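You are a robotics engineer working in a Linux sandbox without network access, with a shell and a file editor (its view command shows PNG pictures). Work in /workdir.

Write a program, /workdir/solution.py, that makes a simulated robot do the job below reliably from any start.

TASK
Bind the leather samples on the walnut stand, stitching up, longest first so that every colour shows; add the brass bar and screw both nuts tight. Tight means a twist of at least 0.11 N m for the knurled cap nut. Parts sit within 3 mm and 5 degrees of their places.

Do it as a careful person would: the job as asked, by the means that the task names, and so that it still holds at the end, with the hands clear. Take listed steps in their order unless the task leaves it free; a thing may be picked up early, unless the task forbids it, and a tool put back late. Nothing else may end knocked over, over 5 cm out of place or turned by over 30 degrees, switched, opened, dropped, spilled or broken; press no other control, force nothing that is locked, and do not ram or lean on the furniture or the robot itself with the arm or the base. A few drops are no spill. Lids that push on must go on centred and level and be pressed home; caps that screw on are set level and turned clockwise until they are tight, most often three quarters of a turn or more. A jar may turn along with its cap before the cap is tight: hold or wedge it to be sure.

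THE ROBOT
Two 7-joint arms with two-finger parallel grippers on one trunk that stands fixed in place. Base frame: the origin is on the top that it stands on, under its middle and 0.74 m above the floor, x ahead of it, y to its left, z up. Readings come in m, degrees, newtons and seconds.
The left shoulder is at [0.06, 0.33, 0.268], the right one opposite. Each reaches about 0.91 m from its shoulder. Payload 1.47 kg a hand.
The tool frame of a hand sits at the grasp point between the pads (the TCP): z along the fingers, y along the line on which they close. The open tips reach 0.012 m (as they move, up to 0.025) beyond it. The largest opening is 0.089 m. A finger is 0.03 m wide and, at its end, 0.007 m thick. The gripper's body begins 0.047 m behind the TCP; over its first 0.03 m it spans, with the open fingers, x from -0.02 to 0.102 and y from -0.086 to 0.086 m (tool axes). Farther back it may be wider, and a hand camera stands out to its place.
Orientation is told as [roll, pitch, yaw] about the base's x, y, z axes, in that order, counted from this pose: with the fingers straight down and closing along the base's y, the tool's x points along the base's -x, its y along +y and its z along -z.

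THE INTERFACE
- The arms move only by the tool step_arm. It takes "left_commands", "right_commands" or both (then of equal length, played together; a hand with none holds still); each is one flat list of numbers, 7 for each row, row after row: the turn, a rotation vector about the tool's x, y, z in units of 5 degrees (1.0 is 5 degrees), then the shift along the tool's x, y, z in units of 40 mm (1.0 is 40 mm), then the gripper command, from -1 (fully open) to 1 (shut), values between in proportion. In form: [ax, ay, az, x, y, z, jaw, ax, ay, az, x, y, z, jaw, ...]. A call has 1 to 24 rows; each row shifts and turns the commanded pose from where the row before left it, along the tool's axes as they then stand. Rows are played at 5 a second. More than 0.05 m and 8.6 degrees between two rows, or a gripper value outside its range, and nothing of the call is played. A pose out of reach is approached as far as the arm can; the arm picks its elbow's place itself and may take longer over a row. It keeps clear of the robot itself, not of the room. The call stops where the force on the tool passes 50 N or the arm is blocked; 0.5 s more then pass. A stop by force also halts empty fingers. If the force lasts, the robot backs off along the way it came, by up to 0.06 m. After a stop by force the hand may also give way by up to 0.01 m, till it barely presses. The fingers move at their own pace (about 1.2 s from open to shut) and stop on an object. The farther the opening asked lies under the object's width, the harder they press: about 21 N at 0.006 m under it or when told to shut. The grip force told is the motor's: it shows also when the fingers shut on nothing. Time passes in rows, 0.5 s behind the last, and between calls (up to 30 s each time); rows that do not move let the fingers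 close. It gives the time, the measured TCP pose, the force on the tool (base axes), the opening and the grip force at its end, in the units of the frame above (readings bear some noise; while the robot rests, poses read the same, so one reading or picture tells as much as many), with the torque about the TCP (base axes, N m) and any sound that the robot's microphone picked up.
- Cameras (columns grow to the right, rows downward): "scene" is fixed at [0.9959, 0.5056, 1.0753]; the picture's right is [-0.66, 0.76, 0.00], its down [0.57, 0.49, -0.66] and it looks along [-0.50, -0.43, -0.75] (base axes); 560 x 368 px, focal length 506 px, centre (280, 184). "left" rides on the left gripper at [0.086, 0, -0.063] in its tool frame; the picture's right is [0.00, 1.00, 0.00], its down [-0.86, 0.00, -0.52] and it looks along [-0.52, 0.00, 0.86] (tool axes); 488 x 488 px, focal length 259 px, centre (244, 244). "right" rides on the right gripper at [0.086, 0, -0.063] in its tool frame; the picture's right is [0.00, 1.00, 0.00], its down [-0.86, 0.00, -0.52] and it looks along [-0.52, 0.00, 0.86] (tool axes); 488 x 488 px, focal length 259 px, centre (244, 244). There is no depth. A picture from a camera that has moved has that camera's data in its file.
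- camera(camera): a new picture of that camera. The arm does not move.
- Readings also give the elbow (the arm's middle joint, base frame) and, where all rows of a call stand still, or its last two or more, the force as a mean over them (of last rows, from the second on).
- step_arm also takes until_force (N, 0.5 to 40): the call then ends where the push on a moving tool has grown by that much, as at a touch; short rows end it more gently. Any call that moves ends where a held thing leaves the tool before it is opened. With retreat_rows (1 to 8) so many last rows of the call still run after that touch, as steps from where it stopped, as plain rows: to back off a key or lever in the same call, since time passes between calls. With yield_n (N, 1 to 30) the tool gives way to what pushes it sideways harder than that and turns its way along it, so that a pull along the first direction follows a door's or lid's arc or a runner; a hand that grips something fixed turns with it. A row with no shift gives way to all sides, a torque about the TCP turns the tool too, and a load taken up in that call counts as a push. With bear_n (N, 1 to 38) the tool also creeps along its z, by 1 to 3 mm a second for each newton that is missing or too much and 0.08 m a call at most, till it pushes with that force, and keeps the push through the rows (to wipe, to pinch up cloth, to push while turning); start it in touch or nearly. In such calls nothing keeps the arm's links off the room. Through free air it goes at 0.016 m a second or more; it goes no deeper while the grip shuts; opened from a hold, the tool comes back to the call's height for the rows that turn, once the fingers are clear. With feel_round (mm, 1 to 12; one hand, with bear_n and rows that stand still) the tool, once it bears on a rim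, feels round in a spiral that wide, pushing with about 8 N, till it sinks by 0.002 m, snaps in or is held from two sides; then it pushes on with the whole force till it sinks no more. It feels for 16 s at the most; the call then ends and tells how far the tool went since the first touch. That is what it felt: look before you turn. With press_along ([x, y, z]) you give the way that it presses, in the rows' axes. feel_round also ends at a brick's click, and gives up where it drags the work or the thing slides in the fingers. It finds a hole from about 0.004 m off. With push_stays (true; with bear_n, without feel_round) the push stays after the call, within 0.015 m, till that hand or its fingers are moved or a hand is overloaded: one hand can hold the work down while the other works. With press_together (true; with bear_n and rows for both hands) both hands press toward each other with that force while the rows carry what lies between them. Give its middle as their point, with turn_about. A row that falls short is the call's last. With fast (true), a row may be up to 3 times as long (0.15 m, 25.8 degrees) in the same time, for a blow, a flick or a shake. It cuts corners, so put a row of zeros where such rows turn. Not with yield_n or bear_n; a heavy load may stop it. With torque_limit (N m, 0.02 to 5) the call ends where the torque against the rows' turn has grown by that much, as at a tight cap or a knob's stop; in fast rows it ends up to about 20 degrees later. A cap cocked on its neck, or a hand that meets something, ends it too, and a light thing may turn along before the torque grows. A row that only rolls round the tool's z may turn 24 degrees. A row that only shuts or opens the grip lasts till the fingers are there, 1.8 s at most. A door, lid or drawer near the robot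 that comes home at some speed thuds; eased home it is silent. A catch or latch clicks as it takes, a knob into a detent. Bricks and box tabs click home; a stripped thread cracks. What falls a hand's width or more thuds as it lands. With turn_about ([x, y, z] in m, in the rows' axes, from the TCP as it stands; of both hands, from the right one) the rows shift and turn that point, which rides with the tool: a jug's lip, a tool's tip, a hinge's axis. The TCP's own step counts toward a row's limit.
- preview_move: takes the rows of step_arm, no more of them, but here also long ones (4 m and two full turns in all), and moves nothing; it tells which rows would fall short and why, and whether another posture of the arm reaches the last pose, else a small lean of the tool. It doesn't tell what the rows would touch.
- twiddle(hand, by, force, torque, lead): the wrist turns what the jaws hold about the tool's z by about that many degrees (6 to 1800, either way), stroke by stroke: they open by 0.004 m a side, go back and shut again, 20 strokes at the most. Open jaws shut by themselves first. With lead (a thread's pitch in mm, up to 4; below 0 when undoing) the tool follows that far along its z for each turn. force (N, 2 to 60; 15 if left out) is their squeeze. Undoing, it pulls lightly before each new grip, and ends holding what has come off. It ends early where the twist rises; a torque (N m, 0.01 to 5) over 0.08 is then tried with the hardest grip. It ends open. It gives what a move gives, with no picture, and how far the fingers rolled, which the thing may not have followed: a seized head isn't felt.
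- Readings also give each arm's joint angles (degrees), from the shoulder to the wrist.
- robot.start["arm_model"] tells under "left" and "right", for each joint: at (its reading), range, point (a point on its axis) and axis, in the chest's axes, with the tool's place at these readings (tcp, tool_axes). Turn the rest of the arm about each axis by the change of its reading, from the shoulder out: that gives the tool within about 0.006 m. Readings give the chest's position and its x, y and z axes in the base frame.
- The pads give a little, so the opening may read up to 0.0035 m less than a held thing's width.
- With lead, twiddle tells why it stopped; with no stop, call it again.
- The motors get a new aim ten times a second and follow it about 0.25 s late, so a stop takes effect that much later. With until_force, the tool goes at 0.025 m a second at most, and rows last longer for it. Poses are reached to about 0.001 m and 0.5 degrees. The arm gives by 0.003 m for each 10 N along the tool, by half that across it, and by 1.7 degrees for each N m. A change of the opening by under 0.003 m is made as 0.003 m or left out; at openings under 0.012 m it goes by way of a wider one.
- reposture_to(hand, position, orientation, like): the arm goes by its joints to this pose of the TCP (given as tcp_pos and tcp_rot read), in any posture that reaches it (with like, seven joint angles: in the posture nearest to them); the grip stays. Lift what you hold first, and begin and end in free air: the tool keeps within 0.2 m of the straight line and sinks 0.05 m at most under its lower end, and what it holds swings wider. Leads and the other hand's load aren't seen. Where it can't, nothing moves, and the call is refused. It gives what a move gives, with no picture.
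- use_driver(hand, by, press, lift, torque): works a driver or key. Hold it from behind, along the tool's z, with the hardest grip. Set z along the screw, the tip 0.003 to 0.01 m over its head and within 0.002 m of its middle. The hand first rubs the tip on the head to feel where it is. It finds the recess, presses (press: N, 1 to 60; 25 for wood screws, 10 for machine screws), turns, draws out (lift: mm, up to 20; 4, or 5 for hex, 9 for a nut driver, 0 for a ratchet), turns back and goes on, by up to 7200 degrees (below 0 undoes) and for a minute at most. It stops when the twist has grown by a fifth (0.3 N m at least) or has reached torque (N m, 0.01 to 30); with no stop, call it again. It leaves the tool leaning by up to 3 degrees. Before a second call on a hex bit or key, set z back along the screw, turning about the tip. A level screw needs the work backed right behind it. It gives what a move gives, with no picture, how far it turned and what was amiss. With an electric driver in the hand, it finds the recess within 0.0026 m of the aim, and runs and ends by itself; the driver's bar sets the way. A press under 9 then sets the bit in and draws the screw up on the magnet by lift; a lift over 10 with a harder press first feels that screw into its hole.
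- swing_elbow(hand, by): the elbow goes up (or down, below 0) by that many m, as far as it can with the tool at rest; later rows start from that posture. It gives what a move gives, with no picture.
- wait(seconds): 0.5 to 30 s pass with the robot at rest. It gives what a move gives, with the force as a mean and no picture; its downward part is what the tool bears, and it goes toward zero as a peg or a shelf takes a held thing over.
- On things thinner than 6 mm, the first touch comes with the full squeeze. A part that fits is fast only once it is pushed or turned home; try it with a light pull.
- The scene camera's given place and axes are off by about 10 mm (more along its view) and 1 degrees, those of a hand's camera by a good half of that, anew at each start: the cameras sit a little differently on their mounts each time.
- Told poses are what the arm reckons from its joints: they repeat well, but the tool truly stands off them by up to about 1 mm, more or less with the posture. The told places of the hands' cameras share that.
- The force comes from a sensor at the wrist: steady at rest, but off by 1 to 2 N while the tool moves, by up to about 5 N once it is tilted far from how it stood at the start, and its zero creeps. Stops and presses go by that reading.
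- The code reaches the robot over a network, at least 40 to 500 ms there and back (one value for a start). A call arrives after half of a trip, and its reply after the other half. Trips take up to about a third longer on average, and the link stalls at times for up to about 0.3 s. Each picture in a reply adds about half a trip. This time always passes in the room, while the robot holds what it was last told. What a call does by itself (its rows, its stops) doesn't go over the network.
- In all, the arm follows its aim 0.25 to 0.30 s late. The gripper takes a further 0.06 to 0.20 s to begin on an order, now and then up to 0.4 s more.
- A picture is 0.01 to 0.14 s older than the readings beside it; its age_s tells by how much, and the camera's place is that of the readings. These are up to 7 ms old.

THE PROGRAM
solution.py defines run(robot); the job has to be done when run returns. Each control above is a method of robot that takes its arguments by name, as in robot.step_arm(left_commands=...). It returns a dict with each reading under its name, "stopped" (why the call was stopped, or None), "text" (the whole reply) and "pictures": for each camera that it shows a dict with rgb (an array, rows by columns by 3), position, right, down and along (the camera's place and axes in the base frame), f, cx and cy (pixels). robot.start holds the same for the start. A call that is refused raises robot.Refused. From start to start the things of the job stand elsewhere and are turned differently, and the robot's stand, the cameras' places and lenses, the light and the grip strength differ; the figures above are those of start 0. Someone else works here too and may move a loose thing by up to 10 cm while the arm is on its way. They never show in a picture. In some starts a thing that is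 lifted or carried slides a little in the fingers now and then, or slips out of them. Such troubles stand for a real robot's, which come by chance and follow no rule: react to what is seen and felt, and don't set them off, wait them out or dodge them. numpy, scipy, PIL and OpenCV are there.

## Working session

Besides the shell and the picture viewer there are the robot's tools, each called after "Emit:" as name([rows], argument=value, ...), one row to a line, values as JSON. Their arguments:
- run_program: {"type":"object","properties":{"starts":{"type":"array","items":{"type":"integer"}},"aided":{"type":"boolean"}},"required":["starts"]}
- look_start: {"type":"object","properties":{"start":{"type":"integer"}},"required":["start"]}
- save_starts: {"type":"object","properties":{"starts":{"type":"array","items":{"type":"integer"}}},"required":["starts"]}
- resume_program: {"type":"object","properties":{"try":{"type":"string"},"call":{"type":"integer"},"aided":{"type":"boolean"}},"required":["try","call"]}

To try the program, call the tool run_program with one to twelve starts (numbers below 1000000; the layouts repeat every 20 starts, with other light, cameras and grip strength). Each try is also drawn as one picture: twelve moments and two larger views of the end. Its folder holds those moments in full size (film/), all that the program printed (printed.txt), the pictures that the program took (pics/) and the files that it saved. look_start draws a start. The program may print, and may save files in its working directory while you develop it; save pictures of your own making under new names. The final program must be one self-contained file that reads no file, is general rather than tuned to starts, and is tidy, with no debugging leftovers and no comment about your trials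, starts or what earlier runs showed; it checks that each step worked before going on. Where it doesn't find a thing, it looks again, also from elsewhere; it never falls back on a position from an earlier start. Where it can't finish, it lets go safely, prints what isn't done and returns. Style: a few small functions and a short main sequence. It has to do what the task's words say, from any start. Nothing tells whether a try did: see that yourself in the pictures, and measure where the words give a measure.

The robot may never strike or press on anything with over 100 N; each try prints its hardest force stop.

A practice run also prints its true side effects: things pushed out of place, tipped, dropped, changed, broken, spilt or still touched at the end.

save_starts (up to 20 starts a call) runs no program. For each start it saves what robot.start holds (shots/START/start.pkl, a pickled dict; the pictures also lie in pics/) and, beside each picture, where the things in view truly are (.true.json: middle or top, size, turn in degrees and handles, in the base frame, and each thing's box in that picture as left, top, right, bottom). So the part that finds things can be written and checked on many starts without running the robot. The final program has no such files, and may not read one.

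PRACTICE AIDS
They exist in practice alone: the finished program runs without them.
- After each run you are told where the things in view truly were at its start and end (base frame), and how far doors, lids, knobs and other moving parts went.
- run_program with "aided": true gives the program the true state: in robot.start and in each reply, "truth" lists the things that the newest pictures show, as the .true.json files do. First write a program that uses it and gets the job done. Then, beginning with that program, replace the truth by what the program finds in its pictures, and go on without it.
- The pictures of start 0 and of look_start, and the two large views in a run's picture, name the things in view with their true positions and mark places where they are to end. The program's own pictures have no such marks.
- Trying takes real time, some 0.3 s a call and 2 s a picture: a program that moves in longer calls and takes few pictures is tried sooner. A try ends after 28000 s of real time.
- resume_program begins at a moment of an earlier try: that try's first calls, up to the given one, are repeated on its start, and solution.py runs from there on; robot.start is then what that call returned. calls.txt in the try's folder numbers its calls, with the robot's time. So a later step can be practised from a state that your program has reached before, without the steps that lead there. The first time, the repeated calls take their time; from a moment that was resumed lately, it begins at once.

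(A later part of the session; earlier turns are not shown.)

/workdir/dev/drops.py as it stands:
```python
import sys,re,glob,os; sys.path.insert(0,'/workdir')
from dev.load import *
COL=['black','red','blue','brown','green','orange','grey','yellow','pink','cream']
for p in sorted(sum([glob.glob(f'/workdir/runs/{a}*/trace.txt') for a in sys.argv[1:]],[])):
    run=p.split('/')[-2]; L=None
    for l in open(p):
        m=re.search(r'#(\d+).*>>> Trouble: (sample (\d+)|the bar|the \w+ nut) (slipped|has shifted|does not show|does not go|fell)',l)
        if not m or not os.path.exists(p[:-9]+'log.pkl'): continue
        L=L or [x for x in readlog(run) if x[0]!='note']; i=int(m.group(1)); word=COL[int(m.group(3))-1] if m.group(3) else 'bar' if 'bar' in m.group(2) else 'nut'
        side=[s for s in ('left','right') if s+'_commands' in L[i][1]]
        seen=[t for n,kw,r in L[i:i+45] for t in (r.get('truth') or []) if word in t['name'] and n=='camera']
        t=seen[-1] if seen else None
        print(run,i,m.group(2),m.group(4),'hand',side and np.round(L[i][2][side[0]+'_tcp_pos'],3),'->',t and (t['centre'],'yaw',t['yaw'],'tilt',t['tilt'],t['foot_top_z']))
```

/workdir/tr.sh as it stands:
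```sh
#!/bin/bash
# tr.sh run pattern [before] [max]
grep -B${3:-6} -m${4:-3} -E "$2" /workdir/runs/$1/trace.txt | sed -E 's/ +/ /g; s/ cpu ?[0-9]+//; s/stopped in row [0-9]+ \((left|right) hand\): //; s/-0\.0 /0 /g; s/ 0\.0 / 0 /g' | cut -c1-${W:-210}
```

Emit:
run_program(starts=[40,41,42,43,44,45,46,47,51,53,58,55], aided=true)

```text
start 40: the program ran to its end; ended at 1349 s after 770 calls; force stops 0; side effects: none; picture: runs/029_start40/film.png
truly, at the start (base frame, m): walnut sample stand middle [0.293, 0.058, 0.044], turned 94.0 degrees; black leather sample middle [0.254, 0.242, 0.019], turned 91.0 degrees; red leather sample middle [0.253, -0.066, 0.019], turned 86.0 degrees; blue leather sample middle [0.235, -0.229, 0.019], turned 86.0 degrees; brown leather sample middle [0.238, 0.16, 0.019], turned 91.0 degrees; green leather sample middle [0.23, -0.146, 0.019], turned 86.0 degrees; orange leather sample middle [0.394, -0.159, 0.019], turned 86.0 degrees; grey leather sample middle [0.401, 0.162, 0.019], turned 91.0 degrees; yellow leather sample middle [0.397, -0.241, 0.019], turned 86.0 degrees; pink leather sample middle [0.414, -0.078, 0.019], turned 86.0 degrees; cream leather sample middle [0.414, 0.244, 0.019], turned 91.0 degrees; brass binding bar middle [0.095, 0.075, 0.004], turned 69.0 degrees; knurled cap nut middle [0.445, 0.375, 0.009], turned 2.0 degrees; knurled cap nut middle [0.389, 0.367, 0.009], turned 173.0 degrees; sample board middle [0.322, 0.243, 0.008], turned 91.0 degrees; short divider middle [0.391, -0.328, 0.025], turned -180.0 degrees
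truly, at the end (base frame, m): walnut sample stand middle [0.293, 0.058, 0.044], turned 93.0 degrees; black leather sample middle [0.289, 0.057, 0.022], turned 93.0 degrees; red leather sample middle [0.284, 0.058, 0.026], turned 93.0 degrees; blue leather sample middle [0.278, 0.057, 0.031], turned 94.0 degrees; brown leather sample middle [0.273, 0.057, 0.036], turned 94.0 degrees; green leather sample middle [0.268, 0.057, 0.041], turned 93.0 degrees; orange leather sample middle [0.263, 0.056, 0.046], turned 93.0 degrees; grey leather sample middle [0.257, 0.056, 0.051], turned 93.0 degrees; yellow leather sample middle [0.252, 0.056, 0.056], turned 93.0 degrees; pink leather sample middle [0.246, 0.056, 0.061], turned 94.0 degrees; cream leather sample middle [0.241, 0.056, 0.066], turned 94.0 degrees; brass binding bar middle [0.228, 0.054, 0.073], turned 93.0 degrees; knurled cap nut middle [0.229, 0.036, 0.084], turned -20.0 degrees; knurled cap nut middle [0.227, 0.072, 0.084], turned 15.0 degrees; long divider middle [0.416, -0.62, 0.025], turned 90.0 degrees; letter a type middle [0.287, 0.523, 0.02], turned 90.0 degrees
The samples are bound and both nuts are tight.

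start 41: the program ran to its end; ended at 692 s after 455 calls; force stops 0; side effects: card nut1 is still touched; picture: runs/029_start41/film.png
truly, at the start (base frame, m): walnut sample stand middle [0.311, 0.062, 0.044], turned 91.0 degrees; black leather sample middle [0.228, 0.245, 0.019], turned 90.0 degrees; red leather sample middle [0.237, -0.068, 0.019], turned 93.0 degrees; blue leather sample middle [0.24, -0.233, 0.019], turned 93.0 degrees; brown leather sample middle [0.211, 0.163, 0.019], turned 90.0 degrees; green leather sample middle [0.225, -0.151, 0.019], turned 93.0 degrees; orange leather sample middle [0.389, -0.143, 0.019], turned 93.0 degrees; grey leather sample middle [0.375, 0.163, 0.019], turned 90.0 degrees; yellow leather sample middle [0.402, -0.224, 0.019], turned 93.0 degrees; pink leather sample middle [0.398, -0.06, 0.019], turned 93.0 degrees; cream leather sample middle [0.388, 0.245, 0.019], turned 90.0 degrees; brass binding bar middle [0.295, 0.328, 0.012], turned -155.0 degrees; knurled cap nut middle [0.115, 0.224, 0.007], turned 176.0 degrees; knurled cap nut middle [0.162, 0.309, 0.015], turned -49.0 degrees; short divider middle [0.391, -0.328, 0.025], turned -180.0 degrees; short divider middle [0.391, -0.37, 0.025], turned -180.0 degrees
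truly, at the end (base frame, m): walnut sample stand middle [0.311, 0.062, 0.044], turned 91.0 degrees; black leather sample middle [0.308, 0.063, 0.021], turned 91.0 degrees; red leather sample middle [0.302, 0.063, 0.026], turned 91.0 degrees; blue leather sample middle [0.297, 0.062, 0.031], turned 91.0 degrees; brown leather sample middle [0.291, 0.062, 0.036], turned 90.0 degrees; green leather sample middle [0.285, 0.061, 0.041], turned 90.0 degrees; orange leather sample middle [0.28, 0.062, 0.046], turned 91.0 degrees; grey leather sample middle [0.275, 0.062, 0.051], turned 90.0 degrees; yellow leather sample middle [0.269, 0.062, 0.056], turned 91.0 degrees; pink leather sample middle [0.263, 0.061, 0.061], turned 90.0 degrees; cream leather sample middle [0.259, 0.062, 0.066], turned 90.0 degrees; brass binding bar middle [0.245, 0.061, 0.072], turned -89.0 degrees; knurled cap nut middle [0.115, 0.224, 0.007], turned 176.0 degrees; knurled cap nut middle [0.162, 0.309, 0.015], turned -49.0 degrees; sample board middle [0.296, 0.245, 0.008], turned 90.0 degrees; letter o type middle [0.179, 0.523, 0.02], turned 90.0 degrees
Trouble: the right arm did not get through.
Trouble: the right arm did not get through.
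Trouble: the right arm did not get through.
Trouble: the right arm did not get through.
Trouble: the right arm did not get through.
Trouble: the right arm did not get through.
Not done: the first nut, the second nut

start 42: the program ran to its end; ended at 1709 s after 1148 calls; force stops 0; side effects: none; picture: runs/029_start42/film.png
truly, at the start (base frame, m): walnut sample stand middle [0.27, 0.052, 0.044], turned 97.0 degrees; black leather sample middle [0.23, 0.246, 0.019], turned 90.0 degrees; red leather sample middle [0.22, -0.06, 0.019], turned 90.0 degrees; blue leather sample middle [0.215, -0.224, 0.019], turned 90.0 degrees; brown leather sample middle [0.214, 0.164, 0.019], turned 90.0 degrees; green leather sample middle [0.204, -0.142, 0.019], turned 90.0 degrees; orange leather sample middle [0.368, -0.142, 0.019], turned 90.0 degrees; grey leather sample middle [0.377, 0.164, 0.019], turned 90.0 degrees; yellow leather sample middle [0.377, -0.224, 0.019], turned 90.0 degrees; pink leather sample middle [0.382, -0.06, 0.019], turned 90.0 degrees; cream leather sample middle [0.391, 0.246, 0.019], turned 90.0 degrees; brass binding bar middle [0.212, 0.352, 0.012], turned -141.0 degrees; knurled cap nut middle [0.488, 0.169, 0.007], turned 18.0 degrees; knurled cap nut middle [0.415, 0.066, 0.007], turned 80.0 degrees; short divider middle [0.391, -0.328, 0.025], turned -180.0 degrees; short divider middle [0.391, -0.37, 0.025], turned -180.0 degrees
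truly, at the end (base frame, m): walnut sample stand middle [0.256, 0.047, 0.044], turned 96.0 degrees; black leather sample middle [0.254, 0.046, 0.022], turned 95.0 degrees; red leather sample middle [0.248, 0.046, 0.026], turned 96.0 degrees; blue leather sample middle [0.242, 0.046, 0.031], turned 96.0 degrees; brown leather sample middle [0.237, 0.046, 0.036], turned 96.0 degrees; green leather sample middle [0.231, 0.044, 0.041], turned 95.0 degrees; orange leather sample middle [0.225, 0.043, 0.046], turned 95.0 degrees; grey leather sample middle [0.219, 0.044, 0.051], turned 96.0 degrees; yellow leather sample middle [0.215, 0.043, 0.056], turned 96.0 degrees; pink leather sample middle [0.21, 0.043, 0.061], turned 96.0 degrees; cream leather sample middle [0.203, 0.042, 0.066], turned 96.0 degrees; brass binding bar middle [0.191, 0.041, 0.073], turned 96.0 degrees; knurled cap nut middle [0.19, 0.059, 0.084], turned 32.0 degrees; knurled cap nut middle [0.193, 0.023, 0.084], turned 81.0 degrees; long divider middle [0.416, -0.62, 0.025], turned 90.0 degrees; long divider stand middle [0.416, -0.62, 0.009], turned 90.0 degrees
Trouble: the first nut fell off its post.
Trouble: the second nut is out of reach.
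Trouble: the second nut is not where it was.
Trouble: the second nut is not where it was.
Trouble: the second nut is not to be seen.
The samples are bound and both nuts are tight.

start 43: the program ran to its end; ended at 1499 s after 892 calls; force stops 0; side effects: none; picture: runs/029_start43/film.png
truly, at the start (base frame, m): walnut sample stand middle [0.244, 0.055, 0.044], turned 88.0 degrees; black leather sample middle [0.228, 0.245, 0.019], turned 90.0 degrees; red leather sample middle [0.214, -0.062, 0.019], turned 84.0 degrees; blue leather sample middle [0.193, -0.225, 0.019], turned 84.0 degrees; brown leather sample middle [0.211, 0.163, 0.019], turned 90.0 degrees; green leather sample middle [0.19, -0.142, 0.019], turned 84.0 degrees; orange leather sample middle [0.353, -0.158, 0.019], turned 84.0 degrees; grey leather sample middle [0.375, 0.163, 0.019], turned 90.0 degrees; yellow leather sample middle [0.354, -0.24, 0.019], turned 84.0 degrees; pink leather sample middle [0.375, -0.077, 0.019], turned 84.0 degrees; cream leather sample middle [0.388, 0.245, 0.019], turned 90.0 degrees; brass binding bar middle [0.315, 0.321, 0.012], turned 127.0 degrees; knurled cap nut middle [0.461, 0.348, 0.007], turned -21.0 degrees; knurled cap nut middle [0.095, 0.175, 0.007], turned 69.0 degrees; short divider middle [0.391, -0.328, 0.025], turned -180.0 degrees; red dauber middle [0.281, -0.33, 0.058], turned 90.0 degrees
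truly, at the end (base frame, m): walnut sample stand middle [0.242, 0.056, 0.044], turned 88.0 degrees; black leather sample middle [0.239, 0.056, 0.022], turned 87.0 degrees; red leather sample middle [0.233, 0.056, 0.026], turned 88.0 degrees; blue leather sample middle [0.228, 0.057, 0.031], turned 87.0 degrees; brown leather sample middle [0.222, 0.057, 0.036], turned 87.0 degrees; green leather sample middle [0.216, 0.056, 0.041], turned 87.0 degrees; orange leather sample middle [0.211, 0.056, 0.046], turned 87.0 degrees; grey leather sample middle [0.206, 0.056, 0.051], turned 87.0 degrees; yellow leather sample middle [0.201, 0.057, 0.056], turned 87.0 degrees; pink leather sample middle [0.195, 0.059, 0.061], turned 88.0 degrees; cream leather sample middle [0.19, 0.058, 0.066], turned 88.0 degrees; brass binding bar middle [0.178, 0.058, 0.073], turned -92.0 degrees; knurled cap nut middle [0.176, 0.041, 0.084], turned 153.0 degrees; knurled cap nut middle [0.178, 0.077, 0.084], turned -67.0 degrees; long divider middle [0.416, -0.62, 0.025], turned 90.0 degrees; letter n type middle [0.287, 0.577, 0.02], turned 90.0 degrees
Trouble: sample 6 slipped out of the fingers.
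Trouble: the first nut slipped out of the fingers.
The samples are bound and both nuts are tight.

start 44: the program ran to its end; ended at 1441 s after 826 calls; force stops 0; side effects: card nut0 is still touched; picture: runs/029_start44/film.png
truly, at the start (base frame, m): walnut sample stand middle [0.231, 0.046, 0.044], turned 93.0 degrees; black leather sample middle [0.24, 0.234, 0.019], turned 91.0 degrees; red leather sample middle [0.185, -0.081, 0.019], turned 91.0 degrees; blue leather sample middle [0.184, -0.245, 0.019], turned 91.0 degrees; brown leather sample middle [0.224, 0.152, 0.019], turned 91.0 degrees; green leather sample middle [0.171, -0.163, 0.019], turned 91.0 degrees; orange leather sample middle [0.336, -0.159, 0.019], turned 91.0 degrees; grey leather sample middle [0.388, 0.153, 0.019], turned 91.0 degrees; yellow leather sample middle [0.347, -0.241, 0.019], turned 91.0 degrees; pink leather sample middle [0.347, -0.077, 0.019], turned 91.0 degrees; cream leather sample middle [0.401, 0.235, 0.019], turned 91.0 degrees; brass binding bar middle [0.453, 0.318, 0.012], turned 75.0 degrees; knurled cap nut middle [0.164, 0.325, 0.015], turned -30.0 degrees; knurled cap nut middle [0.328, 0.367, 0.007], turned 134.0 degrees; sample board middle [0.308, 0.234, 0.008], turned 91.0 degrees; red dauber middle [0.281, -0.33, 0.058], turned 90.0 degrees
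truly, at the end (base frame, m): walnut sample stand middle [0.231, 0.047, 0.044], turned 92.0 degrees; black leather sample middle [0.228, 0.047, 0.022], turned 92.0 degrees; red leather sample middle [0.222, 0.047, 0.026], turned 92.0 degrees; blue leather sample middle [0.216, 0.047, 0.031], turned 92.0 degrees; brown leather sample middle [0.211, 0.046, 0.036], turned 92.0 degrees; green leather sample middle [0.206, 0.046, 0.041], turned 93.0 degrees; orange leather sample middle [0.2, 0.045, 0.046], turned 92.0 degrees; grey leather sample middle [0.195, 0.045, 0.051], turned 92.0 degrees; yellow leather sample middle [0.19, 0.045, 0.056], turned 93.0 degrees; pink leather sample middle [0.184, 0.044, 0.061], turned 92.0 degrees; cream leather sample middle [0.178, 0.044, 0.066], turned 92.0 degrees; brass binding bar middle [0.166, 0.044, 0.073], turned -88.0 degrees; knurled cap nut middle [0.164, 0.325, 0.015], turned -30.0 degrees; knurled cap nut middle [0.167, 0.026, 0.084], turned 138.0 degrees; sample board middle [0.308, 0.234, 0.008], turned 91.0 degrees; letter o type middle [0.179, 0.523, 0.02], turned 90.0 degrees
Trouble: something is in the way of the fingers at the second nut.
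Trouble: the right arm did not get through.
Trouble: the right arm did not get through.
Trouble: the right arm did not get through.
Trouble: the right arm did not get through.
Trouble: the right arm did not get through.
Not done: the second nut

start 45: the program ran to its end; ended at 1877 s after 1169 calls; force stops 0; side effects: none; picture: runs/029_start45/film.png
truly, at the start (base frame, m): walnut sample stand middle [0.282, 0.062, 0.044], turned 87.0 degrees; black leather sample middle [0.241, 0.247, 0.019], turned 91.0 degrees; red leather sample middle [0.23, -0.079, 0.019], turned 89.0 degrees; blue leather sample middle [0.222, -0.243, 0.019], turned 89.0 degrees; brown leather sample middle [0.226, 0.164, 0.019], turned 91.0 degrees; green leather sample middle [0.212, -0.161, 0.019], turned 89.0 degrees; orange leather sample middle [0.376, -0.164, 0.019], turned 89.0 degrees; grey leather sample middle [0.39, 0.167, 0.019], turned 91.0 degrees; yellow leather sample middle [0.384, -0.246, 0.019], turned 89.0 degrees; pink leather sample middle [0.391, -0.082, 0.019], turned 89.0 degrees; cream leather sample middle [0.402, 0.249, 0.019], turned 91.0 degrees; brass binding bar middle [0.093, 0.125, 0.004], turned -95.0 degrees; knurled cap nut middle [0.26, 0.351, 0.015], turned -84.0 degrees; knurled cap nut middle [0.177, 0.31, 0.015], turned -13.0 degrees; sample board middle [0.309, 0.248, 0.008], turned 91.0 degrees; short divider middle [0.391, -0.328, 0.025], turned -180.0 degrees
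truly, at the end (base frame, m): walnut sample stand middle [0.278, 0.062, 0.044], turned 88.0 degrees; black leather sample middle [0.275, 0.062, 0.022], turned 87.0 degrees; red leather sample middle [0.27, 0.062, 0.026], turned 87.0 degrees; blue leather sample middle [0.265, 0.062, 0.031], turned 87.0 degrees; brown leather sample middle [0.259, 0.063, 0.036], turned 87.0 degrees; green leather sample middle [0.253, 0.063, 0.041], turned 87.0 degrees; orange leather sample middle [0.247, 0.062, 0.046], turned 87.0 degrees; grey leather sample middle [0.242, 0.063, 0.051], turned 87.0 degrees; yellow leather sample middle [0.237, 0.063, 0.056], turned 87.0 degrees; pink leather sample middle [0.231, 0.064, 0.061], turned 87.0 degrees; cream leather sample middle [0.226, 0.064, 0.066], turned 87.0 degrees; brass binding bar middle [0.214, 0.065, 0.073], turned -93.0 degrees; knurled cap nut middle [0.213, 0.046, 0.084], turned 120.0 degrees; long divider middle [0.416, -0.62, 0.025], turned 90.0 degrees; long divider stand middle [0.416, -0.62, 0.009], turned 90.0 degrees; walnut shoe-care box middle [0.27, -0.62, 0.022], turned 90.0 degrees
Trouble: sample 4 slipped out of the fingers.
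Trouble: the second nut slipped out of the fingers.
Trouble: the second nut is out of reach.
Trouble: the second nut is not to be seen.
Trouble: the second nut is out of reach.
Trouble: the second nut is out of reach.
Trouble: the second nut is not to be seen.
Not done: the second nut

start 46: the program ran to its end; ended at 1776 s after 1049 calls; force stops 0; side effects: none; picture: runs/029_start46/film.png
truly, at the start (base frame, m): walnut sample stand middle [0.23, 0.065, 0.044], turned 90.0 degrees; black leather sample middle [0.228, 0.245, 0.019], turned 90.0 degrees; red leather sample middle [0.242, -0.072, 0.019], turned 90.0 degrees; blue leather sample middle [0.237, -0.236, 0.019], turned 90.0 degrees; brown leather sample middle [0.211, 0.163, 0.019], turned 90.0 degrees; green leather sample middle [0.226, -0.154, 0.019], turned 90.0 degrees; orange leather sample middle [0.39, -0.154, 0.019], turned 90.0 degrees; grey leather sample middle [0.375, 0.163, 0.019], turned 90.0 degrees; yellow leather sample middle [0.399, -0.236, 0.019], turned 90.0 degrees; pink leather sample middle [0.404, -0.072, 0.019], turned 90.0 degrees; cream leather sample middle [0.388, 0.245, 0.019], turned 90.0 degrees; brass binding bar middle [0.467, 0.295, 0.004], turned 93.0 degrees; knurled cap nut middle [0.292, 0.371, 0.009], turned -5.0 degrees; knurled cap nut middle [0.249, 0.303, 0.015], turned 179.0 degrees; sample board middle [0.296, 0.245, 0.008], turned 90.0 degrees; short divider middle [0.391, -0.328, 0.025], turned -180.0 degrees
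truly, at the end (base frame, m): walnut sample stand middle [0.229, 0.065, 0.044], turned 89.0 degrees; black leather sample middle [0.225, 0.065, 0.022], turned 89.0 degrees; red leather sample middle [0.22, 0.066, 0.026], turned 89.0 degrees; blue leather sample middle [0.215, 0.066, 0.031], turned 89.0 degrees; brown leather sample middle [0.209, 0.065, 0.036], turned 90.0 degrees; green leather sample middle [0.204, 0.065, 0.041], turned 89.0 degrees; orange leather sample middle [0.198, 0.065, 0.046], turned 89.0 degrees; grey leather sample middle [0.193, 0.065, 0.051], turned 89.0 degrees; yellow leather sample middle [0.188, 0.066, 0.056], turned 89.0 degrees; pink leather sample middle [0.182, 0.065, 0.061], turned 89.0 degrees; cream leather sample middle [0.177, 0.065, 0.066], turned 89.0 degrees; brass binding bar middle [0.164, 0.065, 0.073], turned -91.0 degrees; knurled cap nut middle [0.164, 0.048, 0.084], turned 87.0 degrees; knurled cap nut middle [0.164, 0.084, 0.084], turned -104.0 degrees; long divider middle [0.416, -0.62, 0.025], turned 90.0 degrees; letter n type middle [0.287, 0.577, 0.02], turned 90.0 degrees
Trouble: sample 1 slipped out of the fingers.
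Trouble: the first nut slipped out of the fingers.
Trouble: something is in the way of the fingers at the first nut.
Trouble: the second nut slipped out of the fingers.
The samples are bound and both nuts are tight.

start 47: the program ran to its end; ended at 2450 s after 1441 calls; force stops 0; side effects: none; picture: runs/029_start47/film.png
truly, at the start (base frame, m): walnut sample stand middle [0.232, 0.069, 0.044], turned 90.0 degrees; black leather sample middle [0.228, 0.245, 0.019], turned 90.0 degrees; red leather sample middle [0.182, -0.034, 0.019], turned 91.0 degrees; blue leather sample middle [0.18, -0.198, 0.019], turned 91.0 degrees; brown leather sample middle [0.212, 0.163, 0.019], turned 90.0 degrees; green leather sample middle [0.167, -0.117, 0.019], turned 91.0 degrees; orange leather sample middle [0.332, -0.113, 0.019], turned 91.0 degrees; grey leather sample middle [0.375, 0.163, 0.019], turned 90.0 degrees; yellow leather sample middle [0.343, -0.195, 0.019], turned 91.0 degrees; pink leather sample middle [0.343, -0.031, 0.019], turned 91.0 degrees; cream leather sample middle [0.388, 0.245, 0.019], turned 90.0 degrees; brass binding bar middle [0.072, 0.149, 0.004], turned -122.0 degrees; knurled cap nut middle [0.269, 0.296, 0.015], turned 75.0 degrees; knurled cap nut middle [0.183, 0.37, 0.011], turned 99.0 degrees; short divider middle [0.391, -0.328, 0.025], turned -180.0 degrees; short divider middle [0.391, -0.37, 0.025], turned -180.0 degrees
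truly, at the end (base frame, m): walnut sample stand middle [0.229, 0.066, 0.044], turned 90.0 degrees; black leather sample middle [0.227, 0.066, 0.022], turned 90.0 degrees; red leather sample middle [0.22, 0.066, 0.026], turned 90.0 degrees; blue leather sample middle [0.215, 0.066, 0.031], turned 91.0 degrees; brown leather sample middle [0.209, 0.066, 0.036], turned 90.0 degrees; green leather sample middle [0.204, 0.066, 0.041], turned 90.0 degrees; orange leather sample middle [0.198, 0.065, 0.046], turned 90.0 degrees; grey leather sample middle [0.193, 0.065, 0.051], turned 90.0 degrees; yellow leather sample middle [0.187, 0.066, 0.056], turned 90.0 degrees; pink leather sample middle [0.182, 0.067, 0.061], turned 91.0 degrees; cream leather sample middle [0.177, 0.067, 0.066], turned 91.0 degrees; brass binding bar middle [0.164, 0.066, 0.073], turned -90.0 degrees; knurled cap nut middle [0.164, 0.048, 0.084], turned 27.0 degrees; knurled cap nut middle [0.183, 0.37, 0.011], turned 99.0 degrees; long divider middle [0.416, -0.62, 0.025], turned 90.0 degrees; letter n type middle [0.287, 0.577, 0.02], turned 90.0 degrees
Trouble: the first nut slipped out of the fingers.
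Trouble: the first nut slipped out of the fingers.
Trouble: the first nut slipped out of the fingers.
Trouble: the first nut slipped out of the fingers.
Trouble: the first nut is out of reach.
Trouble: the second nut is out of reach.
Trouble: the second nut is out of reach.
Trouble: the second nut is out of reach.
Trouble: the second nut is out of reach.
Trouble: the second nut is out of reach.
Trouble: the second nut is out of reach.
Not done: the second nut

start 51: the program ran to its end; ended at 1531 s after 796 calls; force stops 0; side effects: none; picture: runs/029_start51/film.png
truly, at the start (base frame, m): walnut sample stand middle [0.231, 0.046, 0.044], turned 87.0 degrees; black leather sample middle [0.228, 0.245, 0.019], turned 90.0 degrees; red leather sample middle [0.229, -0.074, 0.019], turned 94.0 degrees; blue leather sample middle [0.236, -0.238, 0.019], turned 94.0 degrees; brown leather sample middle [0.211, 0.163, 0.019], turned 90.0 degrees; green leather sample middle [0.219, -0.157, 0.019], turned 94.0 degrees; orange leather sample middle [0.383, -0.145, 0.019], turned 94.0 degrees; grey leather sample middle [0.375, 0.163, 0.019], turned 90.0 degrees; yellow leather sample middle [0.398, -0.226, 0.019], turned 94.0 degrees; pink leather sample middle [0.39, -0.062, 0.019], turned 94.0 degrees; cream leather sample middle [0.388, 0.245, 0.019], turned 90.0 degrees; brass binding bar middle [0.177, 0.347, 0.012], turned -178.0 degrees; knurled cap nut middle [0.019, 0.188, 0.007], turned 101.0 degrees; knurled cap nut middle [0.419, 0.324, 0.015], turned 160.0 degrees; short divider middle [0.391, -0.328, 0.025], turned -180.0 degrees; red dauber middle [0.281, -0.33, 0.058], turned 90.0 degrees
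truly, at the end (base frame, m): walnut sample stand middle [0.228, 0.045, 0.044], turned 87.0 degrees; black leather sample middle [0.226, 0.045, 0.022], turned 87.0 degrees; red leather sample middle [0.22, 0.046, 0.026], turned 87.0 degrees; blue leather sample middle [0.214, 0.046, 0.031], turned 87.0 degrees; brown leather sample middle [0.209, 0.046, 0.036], turned 87.0 degrees; green leather sample middle [0.203, 0.047, 0.041], turned 87.0 degrees; orange leather sample middle [0.198, 0.046, 0.046], turned 86.0 degrees; grey leather sample middle [0.192, 0.047, 0.051], turned 86.0 degrees; yellow leather sample middle [0.187, 0.047, 0.056], turned 86.0 degrees; pink leather sample middle [0.182, 0.047, 0.061], turned 86.0 degrees; cream leather sample middle [0.177, 0.048, 0.066], turned 86.0 degrees; brass binding bar middle [0.164, 0.048, 0.073], turned 85.0 degrees; knurled cap nut middle [0.165, 0.067, 0.084], turned 7.0 degrees; knurled cap nut middle [0.163, 0.031, 0.084], turned -53.0 degrees; long divider middle [0.416, -0.62, 0.025], turned 90.0 degrees; long divider stand middle [0.416, -0.62, 0.009], turned 90.0 degrees
The samples are bound and both nuts are tight.

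start 53: the program ran to its end; ended at 1402 s after 823 calls; force stops 0; side effects: none; picture: runs/029_start53/film.png
truly, at the start (base frame, m): walnut sample stand middle [0.32, 0.062, 0.044], turned 86.0 degrees; black leather sample middle [0.228, 0.245, 0.019], turned 90.0 degrees; red leather sample middle [0.186, -0.054, 0.019], turned 88.0 degrees; blue leather sample middle [0.175, -0.218, 0.019], turned 88.0 degrees; brown leather sample middle [0.211, 0.163, 0.019], turned 90.0 degrees; green leather sample middle [0.166, -0.136, 0.019], turned 88.0 degrees; orange leather sample middle [0.331, -0.141, 0.019], turned 88.0 degrees; grey leather sample middle [0.375, 0.163, 0.019], turned 90.0 degrees; yellow leather sample middle [0.337, -0.224, 0.019], turned 88.0 degrees; pink leather sample middle [0.347, -0.06, 0.019], turned 88.0 degrees; cream leather sample middle [0.388, 0.245, 0.019], turned 90.0 degrees; brass binding bar middle [0.201, 0.327, 0.012], turned 90.0 degrees; knurled cap nut middle [0.334, 0.239, 0.015], turned 20.0 degrees; knurled cap nut middle [0.302, 0.374, 0.007], turned -174.0 degrees; short divider middle [0.391, -0.328, 0.025], turned -180.0 degrees; short divider middle [0.391, -0.37, 0.025], turned -180.0 degrees
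truly, at the end (base frame, m): walnut sample stand middle [0.32, 0.062, 0.044], turned 86.0 degrees; black leather sample middle [0.316, 0.061, 0.022], turned 86.0 degrees; red leather sample middle [0.311, 0.062, 0.026], turned 86.0 degrees; blue leather sample middle [0.305, 0.063, 0.031], turned 86.0 degrees; brown leather sample middle [0.3, 0.064, 0.036], turned 86.0 degrees; green leather sample middle [0.295, 0.062, 0.041], turned 86.0 degrees; orange leather sample middle [0.289, 0.063, 0.046], turned 86.0 degrees; grey leather sample middle [0.283, 0.064, 0.051], turned 86.0 degrees; yellow leather sample middle [0.279, 0.064, 0.056], turned 86.0 degrees; pink leather sample middle [0.273, 0.064, 0.061], turned 86.0 degrees; cream leather sample middle [0.268, 0.066, 0.066], turned 85.0 degrees; brass binding bar middle [0.255, 0.066, 0.073], turned -95.0 degrees; knurled cap nut middle [0.254, 0.048, 0.084], turned 17.0 degrees; knurled cap nut middle [0.256, 0.084, 0.084], turned 88.0 degrees; long divider middle [0.416, -0.62, 0.025], turned 90.0 degrees; long divider stand middle [0.416, -0.62, 0.009], turned 90.0 degrees
The samples are bound and both nuts are tight.

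start 58: the program ran to its end; ended at 1426 s after 951 calls; force stops 0; side effects: none; picture: runs/029_start58/film.png
truly, at the start (base frame, m): walnut sample stand middle [0.244, 0.05, 0.044], turned 94.0 degrees; black leather sample middle [0.231, 0.25, 0.019], turned 89.0 degrees; red leather sample middle [0.245, -0.063, 0.019], turned 90.0 degrees; blue leather sample middle [0.24, -0.227, 0.019], turned 90.0 degrees; brown leather sample middle [0.212, 0.168, 0.019], turned 89.0 degrees; green leather sample middle [0.229, -0.145, 0.019], turned 90.0 degrees; orange leather sample middle [0.393, -0.145, 0.019], turned 90.0 degrees; grey leather sample middle [0.376, 0.165, 0.019], turned 89.0 degrees; yellow leather sample middle [0.402, -0.227, 0.019], turned 90.0 degrees; pink leather sample middle [0.407, -0.063, 0.019], turned 90.0 degrees; cream leather sample middle [0.391, 0.246, 0.019], turned 89.0 degrees; brass binding bar middle [0.263, 0.352, 0.012], turned -160.0 degrees; knurled cap nut middle [0.164, 0.316, 0.015], turned -135.0 degrees; knurled cap nut middle [0.1, 0.239, 0.007], turned -146.0 degrees; short divider middle [0.391, -0.328, 0.025], turned -180.0 degrees; short divider middle [0.391, -0.37, 0.025], turned -180.0 degrees
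truly, at the end (base frame, m): walnut sample stand middle [0.244, 0.049, 0.044], turned 95.0 degrees; black leather sample middle [0.241, 0.048, 0.022], turned 94.0 degrees; red leather sample middle [0.235, 0.048, 0.026], turned 94.0 degrees; blue leather sample middle [0.229, 0.048, 0.031], turned 95.0 degrees; brown leather sample middle [0.223, 0.048, 0.036], turned 94.0 degrees; green leather sample middle [0.218, 0.047, 0.041], turned 95.0 degrees; orange leather sample middle [0.213, 0.047, 0.046], turned 95.0 degrees; grey leather sample middle [0.208, 0.046, 0.051], turned 94.0 degrees; yellow leather sample middle [0.202, 0.046, 0.056], turned 94.0 degrees; pink leather sample middle [0.198, 0.046, 0.061], turned 94.0 degrees; cream leather sample middle [0.192, 0.045, 0.066], turned 95.0 degrees; brass binding bar middle [0.18, 0.044, 0.073], turned -86.0 degrees; knurled cap nut middle [0.18, 0.026, 0.084], turned 77.0 degrees; knurled cap nut middle [0.1, 0.239, 0.007], turned -146.0 degrees; long divider middle [0.416, -0.62, 0.025], turned 90.0 degrees; long divider stand middle [0.416, -0.62, 0.009], turned 90.0 degrees
Trouble: the right arm did not get through.
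Trouble: the second nut is out of reach.
Trouble: the second nut is out of reach.
Trouble: the second nut is out of reach.
Trouble: the second nut is out of reach.
Trouble: the second nut is out of reach.
Trouble: the second nut is out of reach.
Not done: the second nut

start 55: the program ran to its end; ended at 1138 s after 685 calls; force stops 0; side effects: none; picture: runs/029_start55/film.png
truly, at the start (base frame, m): walnut sample stand middle [0.263, 0.053, 0.044], turned 92.0 degrees; black leather sample middle [0.23, 0.24, 0.019], turned 93.0 degrees; red leather sample middle [0.15, -0.062, 0.019], turned 93.0 degrees; blue leather sample middle [0.153, -0.226, 0.019], turned 93.0 degrees; brown leather sample middle [0.217, 0.157, 0.019], turned 93.0 degrees; green leather sample middle [0.138, -0.145, 0.019], turned 93.0 degrees; orange leather sample middle [0.302, -0.136, 0.019], turned 93.0 degrees; grey leather sample middle [0.381, 0.165, 0.019], turned 93.0 degrees; yellow leather sample middle [0.316, -0.218, 0.019], turned 93.0 degrees; pink leather sample middle [0.312, -0.054, 0.019], turned 93.0 degrees; cream leather sample middle [0.39, 0.248, 0.019], turned 93.0 degrees; brass binding bar middle [0.458, 0.215, 0.011], turned -115.0 degrees; knurled cap nut middle [0.382, 0.317, 0.015], turned -114.0 degrees; knurled cap nut middle [0.446, 0.332, 0.015], turned 10.0 degrees; sample board middle [0.298, 0.243, 0.008], turned 93.0 degrees; short divider middle [0.391, -0.328, 0.025], turned -180.0 degrees
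truly, at the end (base frame, m): walnut sample stand middle [0.262, 0.054, 0.044], turned 91.0 degrees; black leather sample middle [0.26, 0.054, 0.022], turned 91.0 degrees; red leather sample middle [0.254, 0.054, 0.026], turned 91.0 degrees; blue leather sample middle [0.248, 0.054, 0.031], turned 91.0 degrees; brown leather sample middle [0.243, 0.054, 0.036], turned 91.0 degrees; green leather sample middle [0.238, 0.053, 0.041], turned 91.0 degrees; orange leather sample middle [0.232, 0.053, 0.046], turned 91.0 degrees; grey leather sample middle [0.227, 0.053, 0.051], turned 91.0 degrees; yellow leather sample middle [0.221, 0.054, 0.056], turned 91.0 degrees; pink leather sample middle [0.216, 0.053, 0.061], turned 91.0 degrees; cream leather sample middle [0.21, 0.052, 0.066], turned 91.0 degrees; brass binding bar middle [0.197, 0.053, 0.073], turned 91.0 degrees; knurled cap nut middle [0.197, 0.071, 0.084], turned 122.0 degrees; knurled cap nut middle [0.198, 0.035, 0.084], turned -63.0 degrees; long divider middle [0.416, -0.62, 0.025], turned 90.0 degrees; letter a type middle [0.287, 0.523, 0.02], turned 90.0 degrees
The samples are bound and both nuts are tight.
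```

```bash
cd /workdir; for s in 41 44 58; do echo == $s; W=230 ./tr.sh 029_start$s '>>>' 7 2 | grep -v picture; done
```

```text
== 41
[ 643.0 #412] preview row 1: the arm would meet the robot's body; short by 0.028 m and 0 degrees; another posture of the arm reach [337.5 -70.8 37.5 | -180.0 -44.9 -147.4]
[ 643.0 #413] preview row 1: the arm would meet the robot's body; short by 0.026 m and 0 degrees; another posture of the arm reach [336.6 -111.3 37.5 | -180.0 -44.9 122.6]
[ 643.0 #414] preview row 1: the arm would meet the robot's body; short by 0.023 m and 0 degrees; another posture of the arm reach [339.2 -108.4 37.5 | -180.0 -44.9 152.6]
[ 643.0 #415] preview row 1: the arm would meet the robot's body; short by 0.02 m and 0 degrees; another posture of the arm reache [360.1 307.9 37.5 | -180.0 -44.9 119.8]
[ 643.0 #416] preview row 1: the arm would meet the robot's body; short by 0.02 m and 0 degrees; another posture of the arm reache [320.1 308.0 37.5 | -180.0 -44.9 119.8]
[ 643.0 #417] choose 1015 -> right 2.12 [324.3 -71.4 37.5 | 180.0 -44.9 -27.4]
[ 650.1 #418] stopped right None [168.6 305.4 38.0 | 180.0 -44.9 149.9] goal [168.9 305.4 58.8 | -180.0 -45.0 150.0] twist 0.11
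[ 650.1 #418] >>> Trouble: the right arm did not get through.
--
[ 651.4 #421] preview row 1: the arm would meet the robot's body; short by 0.028 m and 0 degrees; another posture of the arm reach [337.5 -70.8 37.5 | -180.0 -44.9 -147.4]
[ 651.4 #422] preview row 1: the arm would meet the robot's body; short by 0.028 m and 0 degrees; another posture of the arm reach [339.2 -108.4 37.5 | -180.0 -44.9 152.6]
[ 651.4 #423] preview row 1: the arm would meet the robot's body; short by 0.025 m and 0 degrees; another posture of the arm reach [335.1 -81.3 37.5 | -180.0 -44.9 122.6]
[ 651.4 #424] preview row 1: the arm would meet the robot's body; short by 0.02 m and 0 degrees; another posture of the arm reache [360.1 307.9 37.5 | -180.0 -44.9 119.8]
[ 651.4 #425] preview row 1: the arm would meet the robot's body; short by 0.025 m and 0 degrees; another posture of the arm reach [336.6 -111.3 37.5 | -180.0 -44.9 122.6]
[ 651.4 #426] choose 1015 -> right 2.12 [324.3 -71.4 37.5 | 180.0 -44.9 -27.4]
[ 657.8 #427] stopped right None [168.6 305.4 38.0 | 180.0 -44.9 149.9] goal [168.6 305.4 58.8 | -180.0 -44.9 149.9] twist 0.09
[ 657.8 #427] >>> Trouble: the right arm did not get through.
== 44
[1057.8 #608] use swing_elbow {'by': 0.1} -> None None [330.0 476.2 219.2 | -175.1 7.1 4.6] 88.8
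[1064.5 #612] choose 95 -> right 1.58 [171.8 323.0 36.1 | 180.0 -45.0 165.0]
[1081.4 #617] stopped right None [173.5 322.4 71.4 | -179.9 -45.0 164.8] goal [171.8 323.0 66.1 | 180.0 -45.0 165.0] twist 0.03
[1082.8 #619] fit_nut -> ([164.3 324.9 8.7 | 0 0 0.0], 0.468)
[1082.8 #619] fit_nut -> ([164.4 324.8 8.5 | 0 0 0.0], 0.359)
[1086.2 #621] stopped right None [173.7 322.4 67.3 | -179.9 -45.0 164.8] goal [172.1 322.7 38.1 | 180.0 -45.0 165.0] twist 0.0
[1086.2 #621] >>> Trouble: something is in the way of the fingers at the second nut.
--
[1183.8 #676] look_round -> [2]
[1183.8 #676] fit_nut -> ([164.5 325.1 9.5 | 0 0 0.0], 0.488)
[1183.8 #676] locate -> None the second nut @[164.5 325.1 8.5 | 0 0 0.0]
[1183.8 #676] choose 0 -> right NONE
[1183.8 #677] choose 97 -> right 1.58 [171.4 321.1 36.1 | 180.0 -45.0 150.0]
[1190.2 #679] stopped right the arm was blocked (arm near the robot [181.1 306.6 72.0 | 179.9 -43.1 157.0] goal [171.4 321.1 71.6 | -180.0 -45.0 150.0] twist -0.03
[1190.2 #679] >>> Trouble: the right arm did not get through.
== 58
[ 580.3 #404] look_round -> [2]
[ 580.3 #404] fit_nut -> ([163.8 316.2 8.4 | 0 0 0.0], 0.523)
[ 580.3 #404] locate -> None the first nut @[163.8 316.2 8.5 | 0 0 0.0]
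[ 580.3 #404] choose 0 -> right NONE
[ 580.3 #405] choose 96 -> right 1.58 [170.7 312.2 36.1 | 180.0 -45.0 150.0]
[ 585.8 #407] stopped right the arm was blocked (arm near the robot [179.1 318.5 72.7 | 179.8 -44.3 150.1] goal [170.7 312.2 71.7 | -180.0 -45.0 150.0] twist -0.05
[ 585.8 #407] >>> Trouble: the right arm did not get through.
--
[ 982.3 #630] fit_nut -> ([95.1 239.6 4.3 | 0 75.0 0.0], 0.467)
[ 982.3 #630] locate -> None the second nut @[95.1 239.6 4.3 | 0 75.0 0.0]
[ 982.3 #630] choose 0 -> right NONE
[ 982.3 #631] preview row 9: the arm would meet the robot's body; short by 0.013 m and 7.0 degrees; no clear posture reaches the las [114.8 239.6 24.0 | 180.0 -60.0 180.0]
[ 982.3 #631] choose 2 -> right NONE
[ 982.3 #631] drag . the second nut @[95.1 239.6 4.3 | 0 75.0 0.0]
[ 982.3 #631] choose 0 -> right NONE
[ 982.3 #631] >>> Trouble: the second nut is out of reach.
```

```bash
cd /workdir && python dev/drops.py 029; echo; W=200 ./tr.sh 029_start45 '>>>.*second' 6 3 | grep -v picture; echo == 47;  W=200 ./tr.sh 029_start47 '>>>' 5 6 | grep -v picture
```

```text
029_start42 512 the first nut fell hand [0.228 0.028 0.108] -> ([0.415, 0.066, 0.007], 'yaw', 80.0, 'tilt', 0, [0.0, 0.014])
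029_start43 249 sample 6 slipped hand [0.214 0.057 0.072] -> ([0.213, 0.056, 0.047], 'yaw', 88.0, 'tilt', 0, [0.044, 0.049])
029_start43 460 the first nut slipped hand [ 0.314 -0.088  0.065] -> ([0.095, 0.175, 0.007], 'yaw', 69.0, 'tilt', 0, [0.0, 0.014])
029_start45 185 sample 4 slipped hand [0.262 0.063 0.103] -> ([0.262, 0.064, 0.037], 'yaw', 87.0, 'tilt', 0, [0.034, 0.039])
029_start45 618 the second nut slipped hand [0.289 0.015 0.116] -> ([0.215, 0.009, 0.009], 'yaw', 76.0, 'tilt', 90, [-0.001, 0.019])
029_start46 83 sample 1 slipped hand [0.258 0.065 0.128] -> ([0.258, 0.054, 0.022], 'yaw', 84.0, 'tilt', 0, [0.019, 0.024])
029_start46 497 the first nut slipped hand [ 0.346 -0.067  0.064] -> ([0.249, 0.303, 0.015], 'yaw', 179.0, 'tilt', 0, [0.008, 0.022])
029_start46 847 the second nut slipped hand [ 0.335 -0.083  0.065] -> ([0.335, -0.086, 0.015], 'yaw', 140.0, 'tilt', 0, [0.008, 0.022])
029_start47 479 the first nut slipped hand [ 0.279 -0.044  0.056] -> ([0.183, 0.37, 0.011], 'yaw', 99.0, 'tilt', 33, [-0.001, 0.022])
029_start47 632 the first nut slipped hand [0.373 0.236 0.066] -> ([0.183, 0.37, 0.011], 'yaw', 99.0, 'tilt', 33, [-0.001, 0.022])
029_start47 707 the first nut slipped hand [0.385 0.292 0.064] -> ([0.183, 0.37, 0.011], 'yaw', 99.0, 'tilt', 33, [-0.001, 0.022])
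029_start47 780 the first nut slipped hand [0.374 0.074 0.068] -> ([0.183, 0.37, 0.011], 'yaw', 99.0, 'tilt', 32, [-0.001, 0.022])

[ 978.6 #608] fit_nut -> ([322.4 -92.9 8.1 | 0 0 0.0], 0.421)
[ 978.6 #608] fit_nut -> ([322.2 -93.0 8.5 | 0 0 0.0], 0.463)
[ 993.5 #616] pick_up -> True the second nut
[ 993.5 #616] start_nut . the second nut
[ 996.7 #618] stopped right the held thing left the tool; the comma [289.2 15.1 115.6 | -179.9 0.2 149.5] goal [248.1 81.5 135.8 | -179.9 0 177.3] twist 0.0
[ 996.7 #618] >>> Trouble: the second nut slipped out of the fingers.
--
[1094.7 #683] fit_nut -> ([209.3 12.8 6.0 | 0 90.0 -10.0], 0.290)
[1094.7 #683] locate -> None the second nut @[209.3 12.8 6.0 | 0 90.0 -10.0]
[1094.7 #683] choose 0 -> left NONE
[1094.7 #683] choose 0 -> left NONE
[1094.7 #683] drag . the second nut @[209.3 12.8 6.0 | 0 90.0 -10.0]
[1094.7 #683] choose 0 -> left NONE
[1094.7 #683] >>> Trouble: the second nut is out of reach.
--
[1410.3 #876] choose 218 -> right 1.32 [180.8 63.1 115.1 | 180.0 0 -0.0]
[1416.5 #882] choose 101 -> right 1.32 [245.4 45.8 115.1 | 180.0 0 150.0]
[1425.5 #887] look_round -> [2]
[1425.5 #887] fit_nut -> ([213.4 53.5 75.0 | 0 90.0 90.0], 0.221)
[1425.5 #887] >>> Trouble: the second nut is not to be seen.
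== 47
[ 674.7 #472] fit_nut -> ([269.2 298.8 22.5 | 180.0 0 180.0], 0.519)
[ 680.1 #475] pick_up -> True the first nut
[ 680.1 #475] put_down .
[ 680.1 #476] choose 857 -> right 14.35 [280.2 -43.6 36.8 | 179.6 -60.1 151.9]
[ 688.5 #479] stopped right the held thing left the tool; the comma [279.2 -43.9 56.3 | 179.5 -60.0 152.1] goal [280.2 -43.6 48.8 | 179.6 -60.1 151.9] twist -0.16
[ 688.5 #479] >>> Trouble: the first nut slipped out of the fingers.
--
[ 912.3 #622] fit_nut -> ([393.7 322.9 8.4 | 0 0 0.0], 0.470)
[ 912.3 #622] fit_nut -> ([393.3 322.8 8.5 | 0 0 0.0], 0.572)
[ 926.9 #630] pick_up -> True the first nut
[ 926.9 #630] start_nut . the first nut
[ 929.7 #632] stopped left the held thing left the tool; the comman [373.3 235.5 66.2 | 180.0 0.4 -157.2] goal [197.2 53.3 141.6 | -179.9 0.2 -179.7] twist 0.0
[ 929.7 #632] >>> Trouble: the first nut slipped out of the fingers.
--
[1034.9 #702] fit_nut -> ([388.1 307.7 17.5 | 0 90.0 -100.0], 0.477)
[1034.9 #702] fit_nut -> ([387.8 307.4 17.8 | 0 90.0 -100.0], 0.497)
[1040.2 #705] pick_up -> True the first nut
[1040.2 #705] put_down .
[1040.2 #706] choose 846 -> left 5.37 [355.5 -60.1 36.0 | 179.8 -60.1 -88.3]
[1044.6 #707] >>> Trouble: the first nut slipped out of the fingers.
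--
[1144.8 #774] fit_nut -> ([385.7 328.3 22.5 | 180.0 0 180.0], 0.547)
[1150.2 #777] pick_up -> True the first nut
[1150.2 #777] put_down .
[1150.2 #778] choose 844 -> left 14.45 [276.4 -71.0 39.7 | -180.0 -60.0 151.4]
[1158.5 #780] stopped left the held thing left the tool; the comma [374.1 73.8 68.5 | 164.0 -34.5 178.4] goal [276.4 -71.0 60.1 | -180.0 -60.0 151.4] twist -0.1
[1158.5 #780] >>> Trouble: the first nut slipped out of the fingers.
--
[1243.7 #841] locate -> None the first nut @[335.4 116.4 15.0 | 180.0 45.0 -70.0]
[1243.7 #841] choose 0 -> left NONE
[1243.7 #841] choose 0 -> left NONE
[1243.7 #841] drag . the first nut @[335.4 116.4 15.0 | 180.0 45.0 -70.0]
[1243.7 #841] choose 0 -> left NONE
[1243.7 #841] >>> Trouble: the first nut is out of reach.
--
[1833.7 #1173] preview row 13: the arm would meet the robot's body; short by 0.009 m and 2.0 degrees; no clear posture reaches the la [180.2 384.3 26.5 | 180.0 -45.0 -80.0]
[1833.7 #1174] preview row 13: the arm would meet the robot's body; short by 0.012 m and 2.0 degrees; no clear posture reaches the la [181.3 378.0 32.9 | 180.0 -45.0 -80.0]
[1833.7 #1174] choose 50 -> left NONE
[1833.7 #1174] drag . the second nut @[183.3 366.8 6.2 | 0 30.0 100.0]
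[1833.7 #1174] choose 784 -> left NONE
[1833.7 #1174] >>> Trouble: the second nut is out of reach.
```

```bash
cd /workdir && sed -n '/start_nut/,$p' runs/029_start42/trace.txt | grep -vE "picture|stroke -> False|sample|look_round|park|survey ->" | sed -E 's/ +/ /g; s/ cpu ?[0-9]+//; s/stopped in row [0-9]+ \((left|right) hand\): //; s/-0\.0 /0 /g; s/ 0\.0 / 0 /g' | cut -c1-180 | head -64
```

```text
[ 607.6 #446] start_nut . the first nut
[ 620.4 #452] refit -> ([205.9 44.8 0.4 | 0 0.0 6.9], 0.682)
[ 620.4 #452] hover -> [208.6 26.9 106.5 | 179.7 0 -172.8]
[ 624.9 #456] stopped right the force on the tool changed by as muc [208.9 30.1 120.8 | 179.7 -0.1 -172.9] goal [208.2 30.4 106.6 | 179.7 0 -172.8] twist 0.0
[ 624.9 #456] touch_post -> 0.121
[ 629.9 #461] stopped right the force on the tool changed by as muc [208.6 27.2 119.5 | 179.7 -0.1 -172.9] goal [208.6 26.9 105.8 | 179.7 0 -172.8] twist 0.0
[ 629.9 #461] touch_post -> 0.119
[ 642.9 #462] feel_round [208.6 27.2 119.5 | 179.7 -0.1 -172.9] -> [202.8 21.9 115.4 | 179.9 -0.7 -172.3] it sank and bears again, or is held from two sides; the commanded pose is 
[ 648.2 #468] refit -> ([214.9 42.4 2.6 | 0 0.0 6.4], 0.395)
[ 648.2 #468] hover -> [217.4 24.4 108.7 | 179.7 0 -173.3]
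[ 653.8 #472] touch_post -> 0.109
[ 659.6 #477] stopped right the force on the tool changed by as muc [220.4 25.0 101.6 | 179.7 0 -173.7] goal [220.4 24.4 94.2 | 179.7 0 -173.3] twist -0.01
[ 659.6 #477] touch_post -> 0.102
[ 665.0 #483] refit -> ([225.4 43.4 2.7 | 0 0.0 6.4], 0.442)
[ 665.0 #483] hover -> [227.9 25.5 108.7 | 179.7 0 -173.3]
[ 670.6 #487] touch_post -> 0.109
[ 676.4 #492] stopped right the force on the tool changed by as muc [224.7 25.9 101.6 | 179.7 0.1 -173.2] goal [224.9 25.5 94.0 | 179.7 0 -173.3] twist -0.01
[ 676.4 #492] touch_post -> 0.102
[ 681.8 #498] refit -> ([224.8 43.3 1.8 | 0 0.0 6.4], 0.510)
[ 681.8 #498] hover -> [227.3 25.3 107.9 | 179.7 0 -173.3]
[ 687.4 #502] touch_post -> 0.107
[ 693.0 #507] stopped right the force on the tool changed by as muc [227.1 28.4 101.7 | 179.7 0 -173.2] goal [227.3 28.3 92.5 | 179.7 0 -173.3] twist 0.0
[ 693.0 #507] touch_post -> 0.102
[ 693.0 #507] tighten . the first nut
[ 701.6 #512] >>> Trouble: the first nut fell off its post.
[ 701.6 #512] let_go .
[ 716.8 #519] survey .
[ 752.0 #550] refit -> ([223.0 42.2 1.8 | 0 0.0 6.9], 0.252)
[ 752.0 #550] follow_stand -> ([193.4 39.1 1.8 | 0 0.0 6.5], 0.552)
[ 752.0 #550] spot box [416.8 66.1 6.0 | 0 0 143.8][8.82 7.33 9. ]
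[ 752.0 #550] spot box [280.9 29.2 57.0 | 0 0 71.7][15.11 4.69 9. ]
[ 752.0 #550] spot box [251.1 48.8 67.0 | 0 0 97.8][23.03 4.69 9. ]
[ 752.0 #550] spot box [225.5 28.9 77.0 | 0 0 9.8][8.37 7.67 9. ]
[ 752.0 #550] spot box [199.6 38.5 85.0 | 0 0 96.8][25.08 11.44 9. ]
[ 752.0 #550] fasten . the first nut
[ 752.0 #551] choose 1 -> left 0.00 [195.5 21.3 107.8 | 180.0 0 -173.5]
[ 764.8 #554] use swing_elbow {'by': 0.1} -> None None [206.0 1.2 151.0 | -179.8 -3.6 -172.9] 29.5
[ 767.6 #558] refit -> ([192.7 39.5 0.1 | 0 0.0 6.6], 0.649)
[ 772.4 #561] finds_on_post -> False the first nut
[ 772.4 #562] choose 213 -> left 1.32 [451.4 66.1 38.1 | 180.0 0 180.0]
[ 779.3 #568] choose 120 -> left 1.32 [416.8 100.7 38.1 | 180.0 0 -90.0]
[ 785.6 #573] fit_nut -> ([415.4 66.6 1.4 | 0 0 0.0], 0.431)
[ 785.6 #573] locate -> None the first nut @[415.4 66.6 0.5 | 0 0 0.0]
[ 785.6 #574] choose 48 -> left 0.00 [415.4 66.6 30.2 | 180.0 0 -90.0] [415.4 66.6 30.2 | 180.0 0 180.0] [194.7 21.6 106.1 | 180.0 0 -173.4]
[ 790.1 #578] fit_nut -> ([415.6 66.5 0.5 | 0 0 0.0], 0.476)
[ 790.1 #578] fit_nut -> ([415.8 66.3 0.5 | 0 0 0.0], 0.499)
[ 803.6 #586] pick_up -> True the first nut
[ 803.6 #586] start_nut . the first nut
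[ 809.3 #591] refit -> ([192.6 39.0 -1.5 | 0 0.0 6.8], 0.621)
[ 809.3 #591] hover -> [194.9 21.1 104.3 | 180.0 0.1 -173.1]
[ 813.8 #595] stopped left the force on the tool changed by as much [194.3 24.2 117.1 | -179.9 0.3 -173.1] goal [194.4 24.6 104.4 | 180.0 0.1 -173.1] twist 0.01
[ 813.8 #595] touch_post -> 0.117
[ 818.9 #600] stopped left the force on the tool changed by as much [194.9 20.9 116.2 | 179.8 -0.2 -173.1] goal [194.9 21.1 102.1 | 180.0 0.1 -173.1] twist 0.01
[ 818.9 #600] touch_post -> 0.116
[ 824.4 #601] feel_round [194.9 20.9 116.2 | 179.8 -0.2 -173.1] -> [193.7 21.9 112.5 | -179.6 0.4 -172.6] it sank and bears again, or is held from two sides; the commanded pose is 
[ 824.4 #601] tighten . the first nut
[1029.1 #691] stopped left the torque grew by the amount asked; the [193.1 21.9 107.6 | 180.0 -0.1 -141.3] goal [193.7 21.9 106.4 | 180.0 0 138.6] twist -0.06
[1029.1 #691] stroke -> True the first nut
[1034.2 #695] stopped left the torque grew by the amount asked; the [193.6 22.4 105.9 | 180.0 -0.2 -134.7] goal [193.7 21.9 106.1 | 180.0 0 138.6] twist -0.09
[1034.2 #695] stroke -> True the first nut
[1035.3 #696] fasten . the second nut
[1035.3 #697] choose 226 -> left 1.32 [310.8 46.5 89.1 | 180.0 0 -150.0]
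[1041.1 #703] choose 122 -> left 1.53 [343.9 48.8 48.1 | 180.0 -40.0 150.0]
[1046.7 #708] fit_nut -> ([280.9 29.2 50.0 | 0 0 0.0], 0.010)
```

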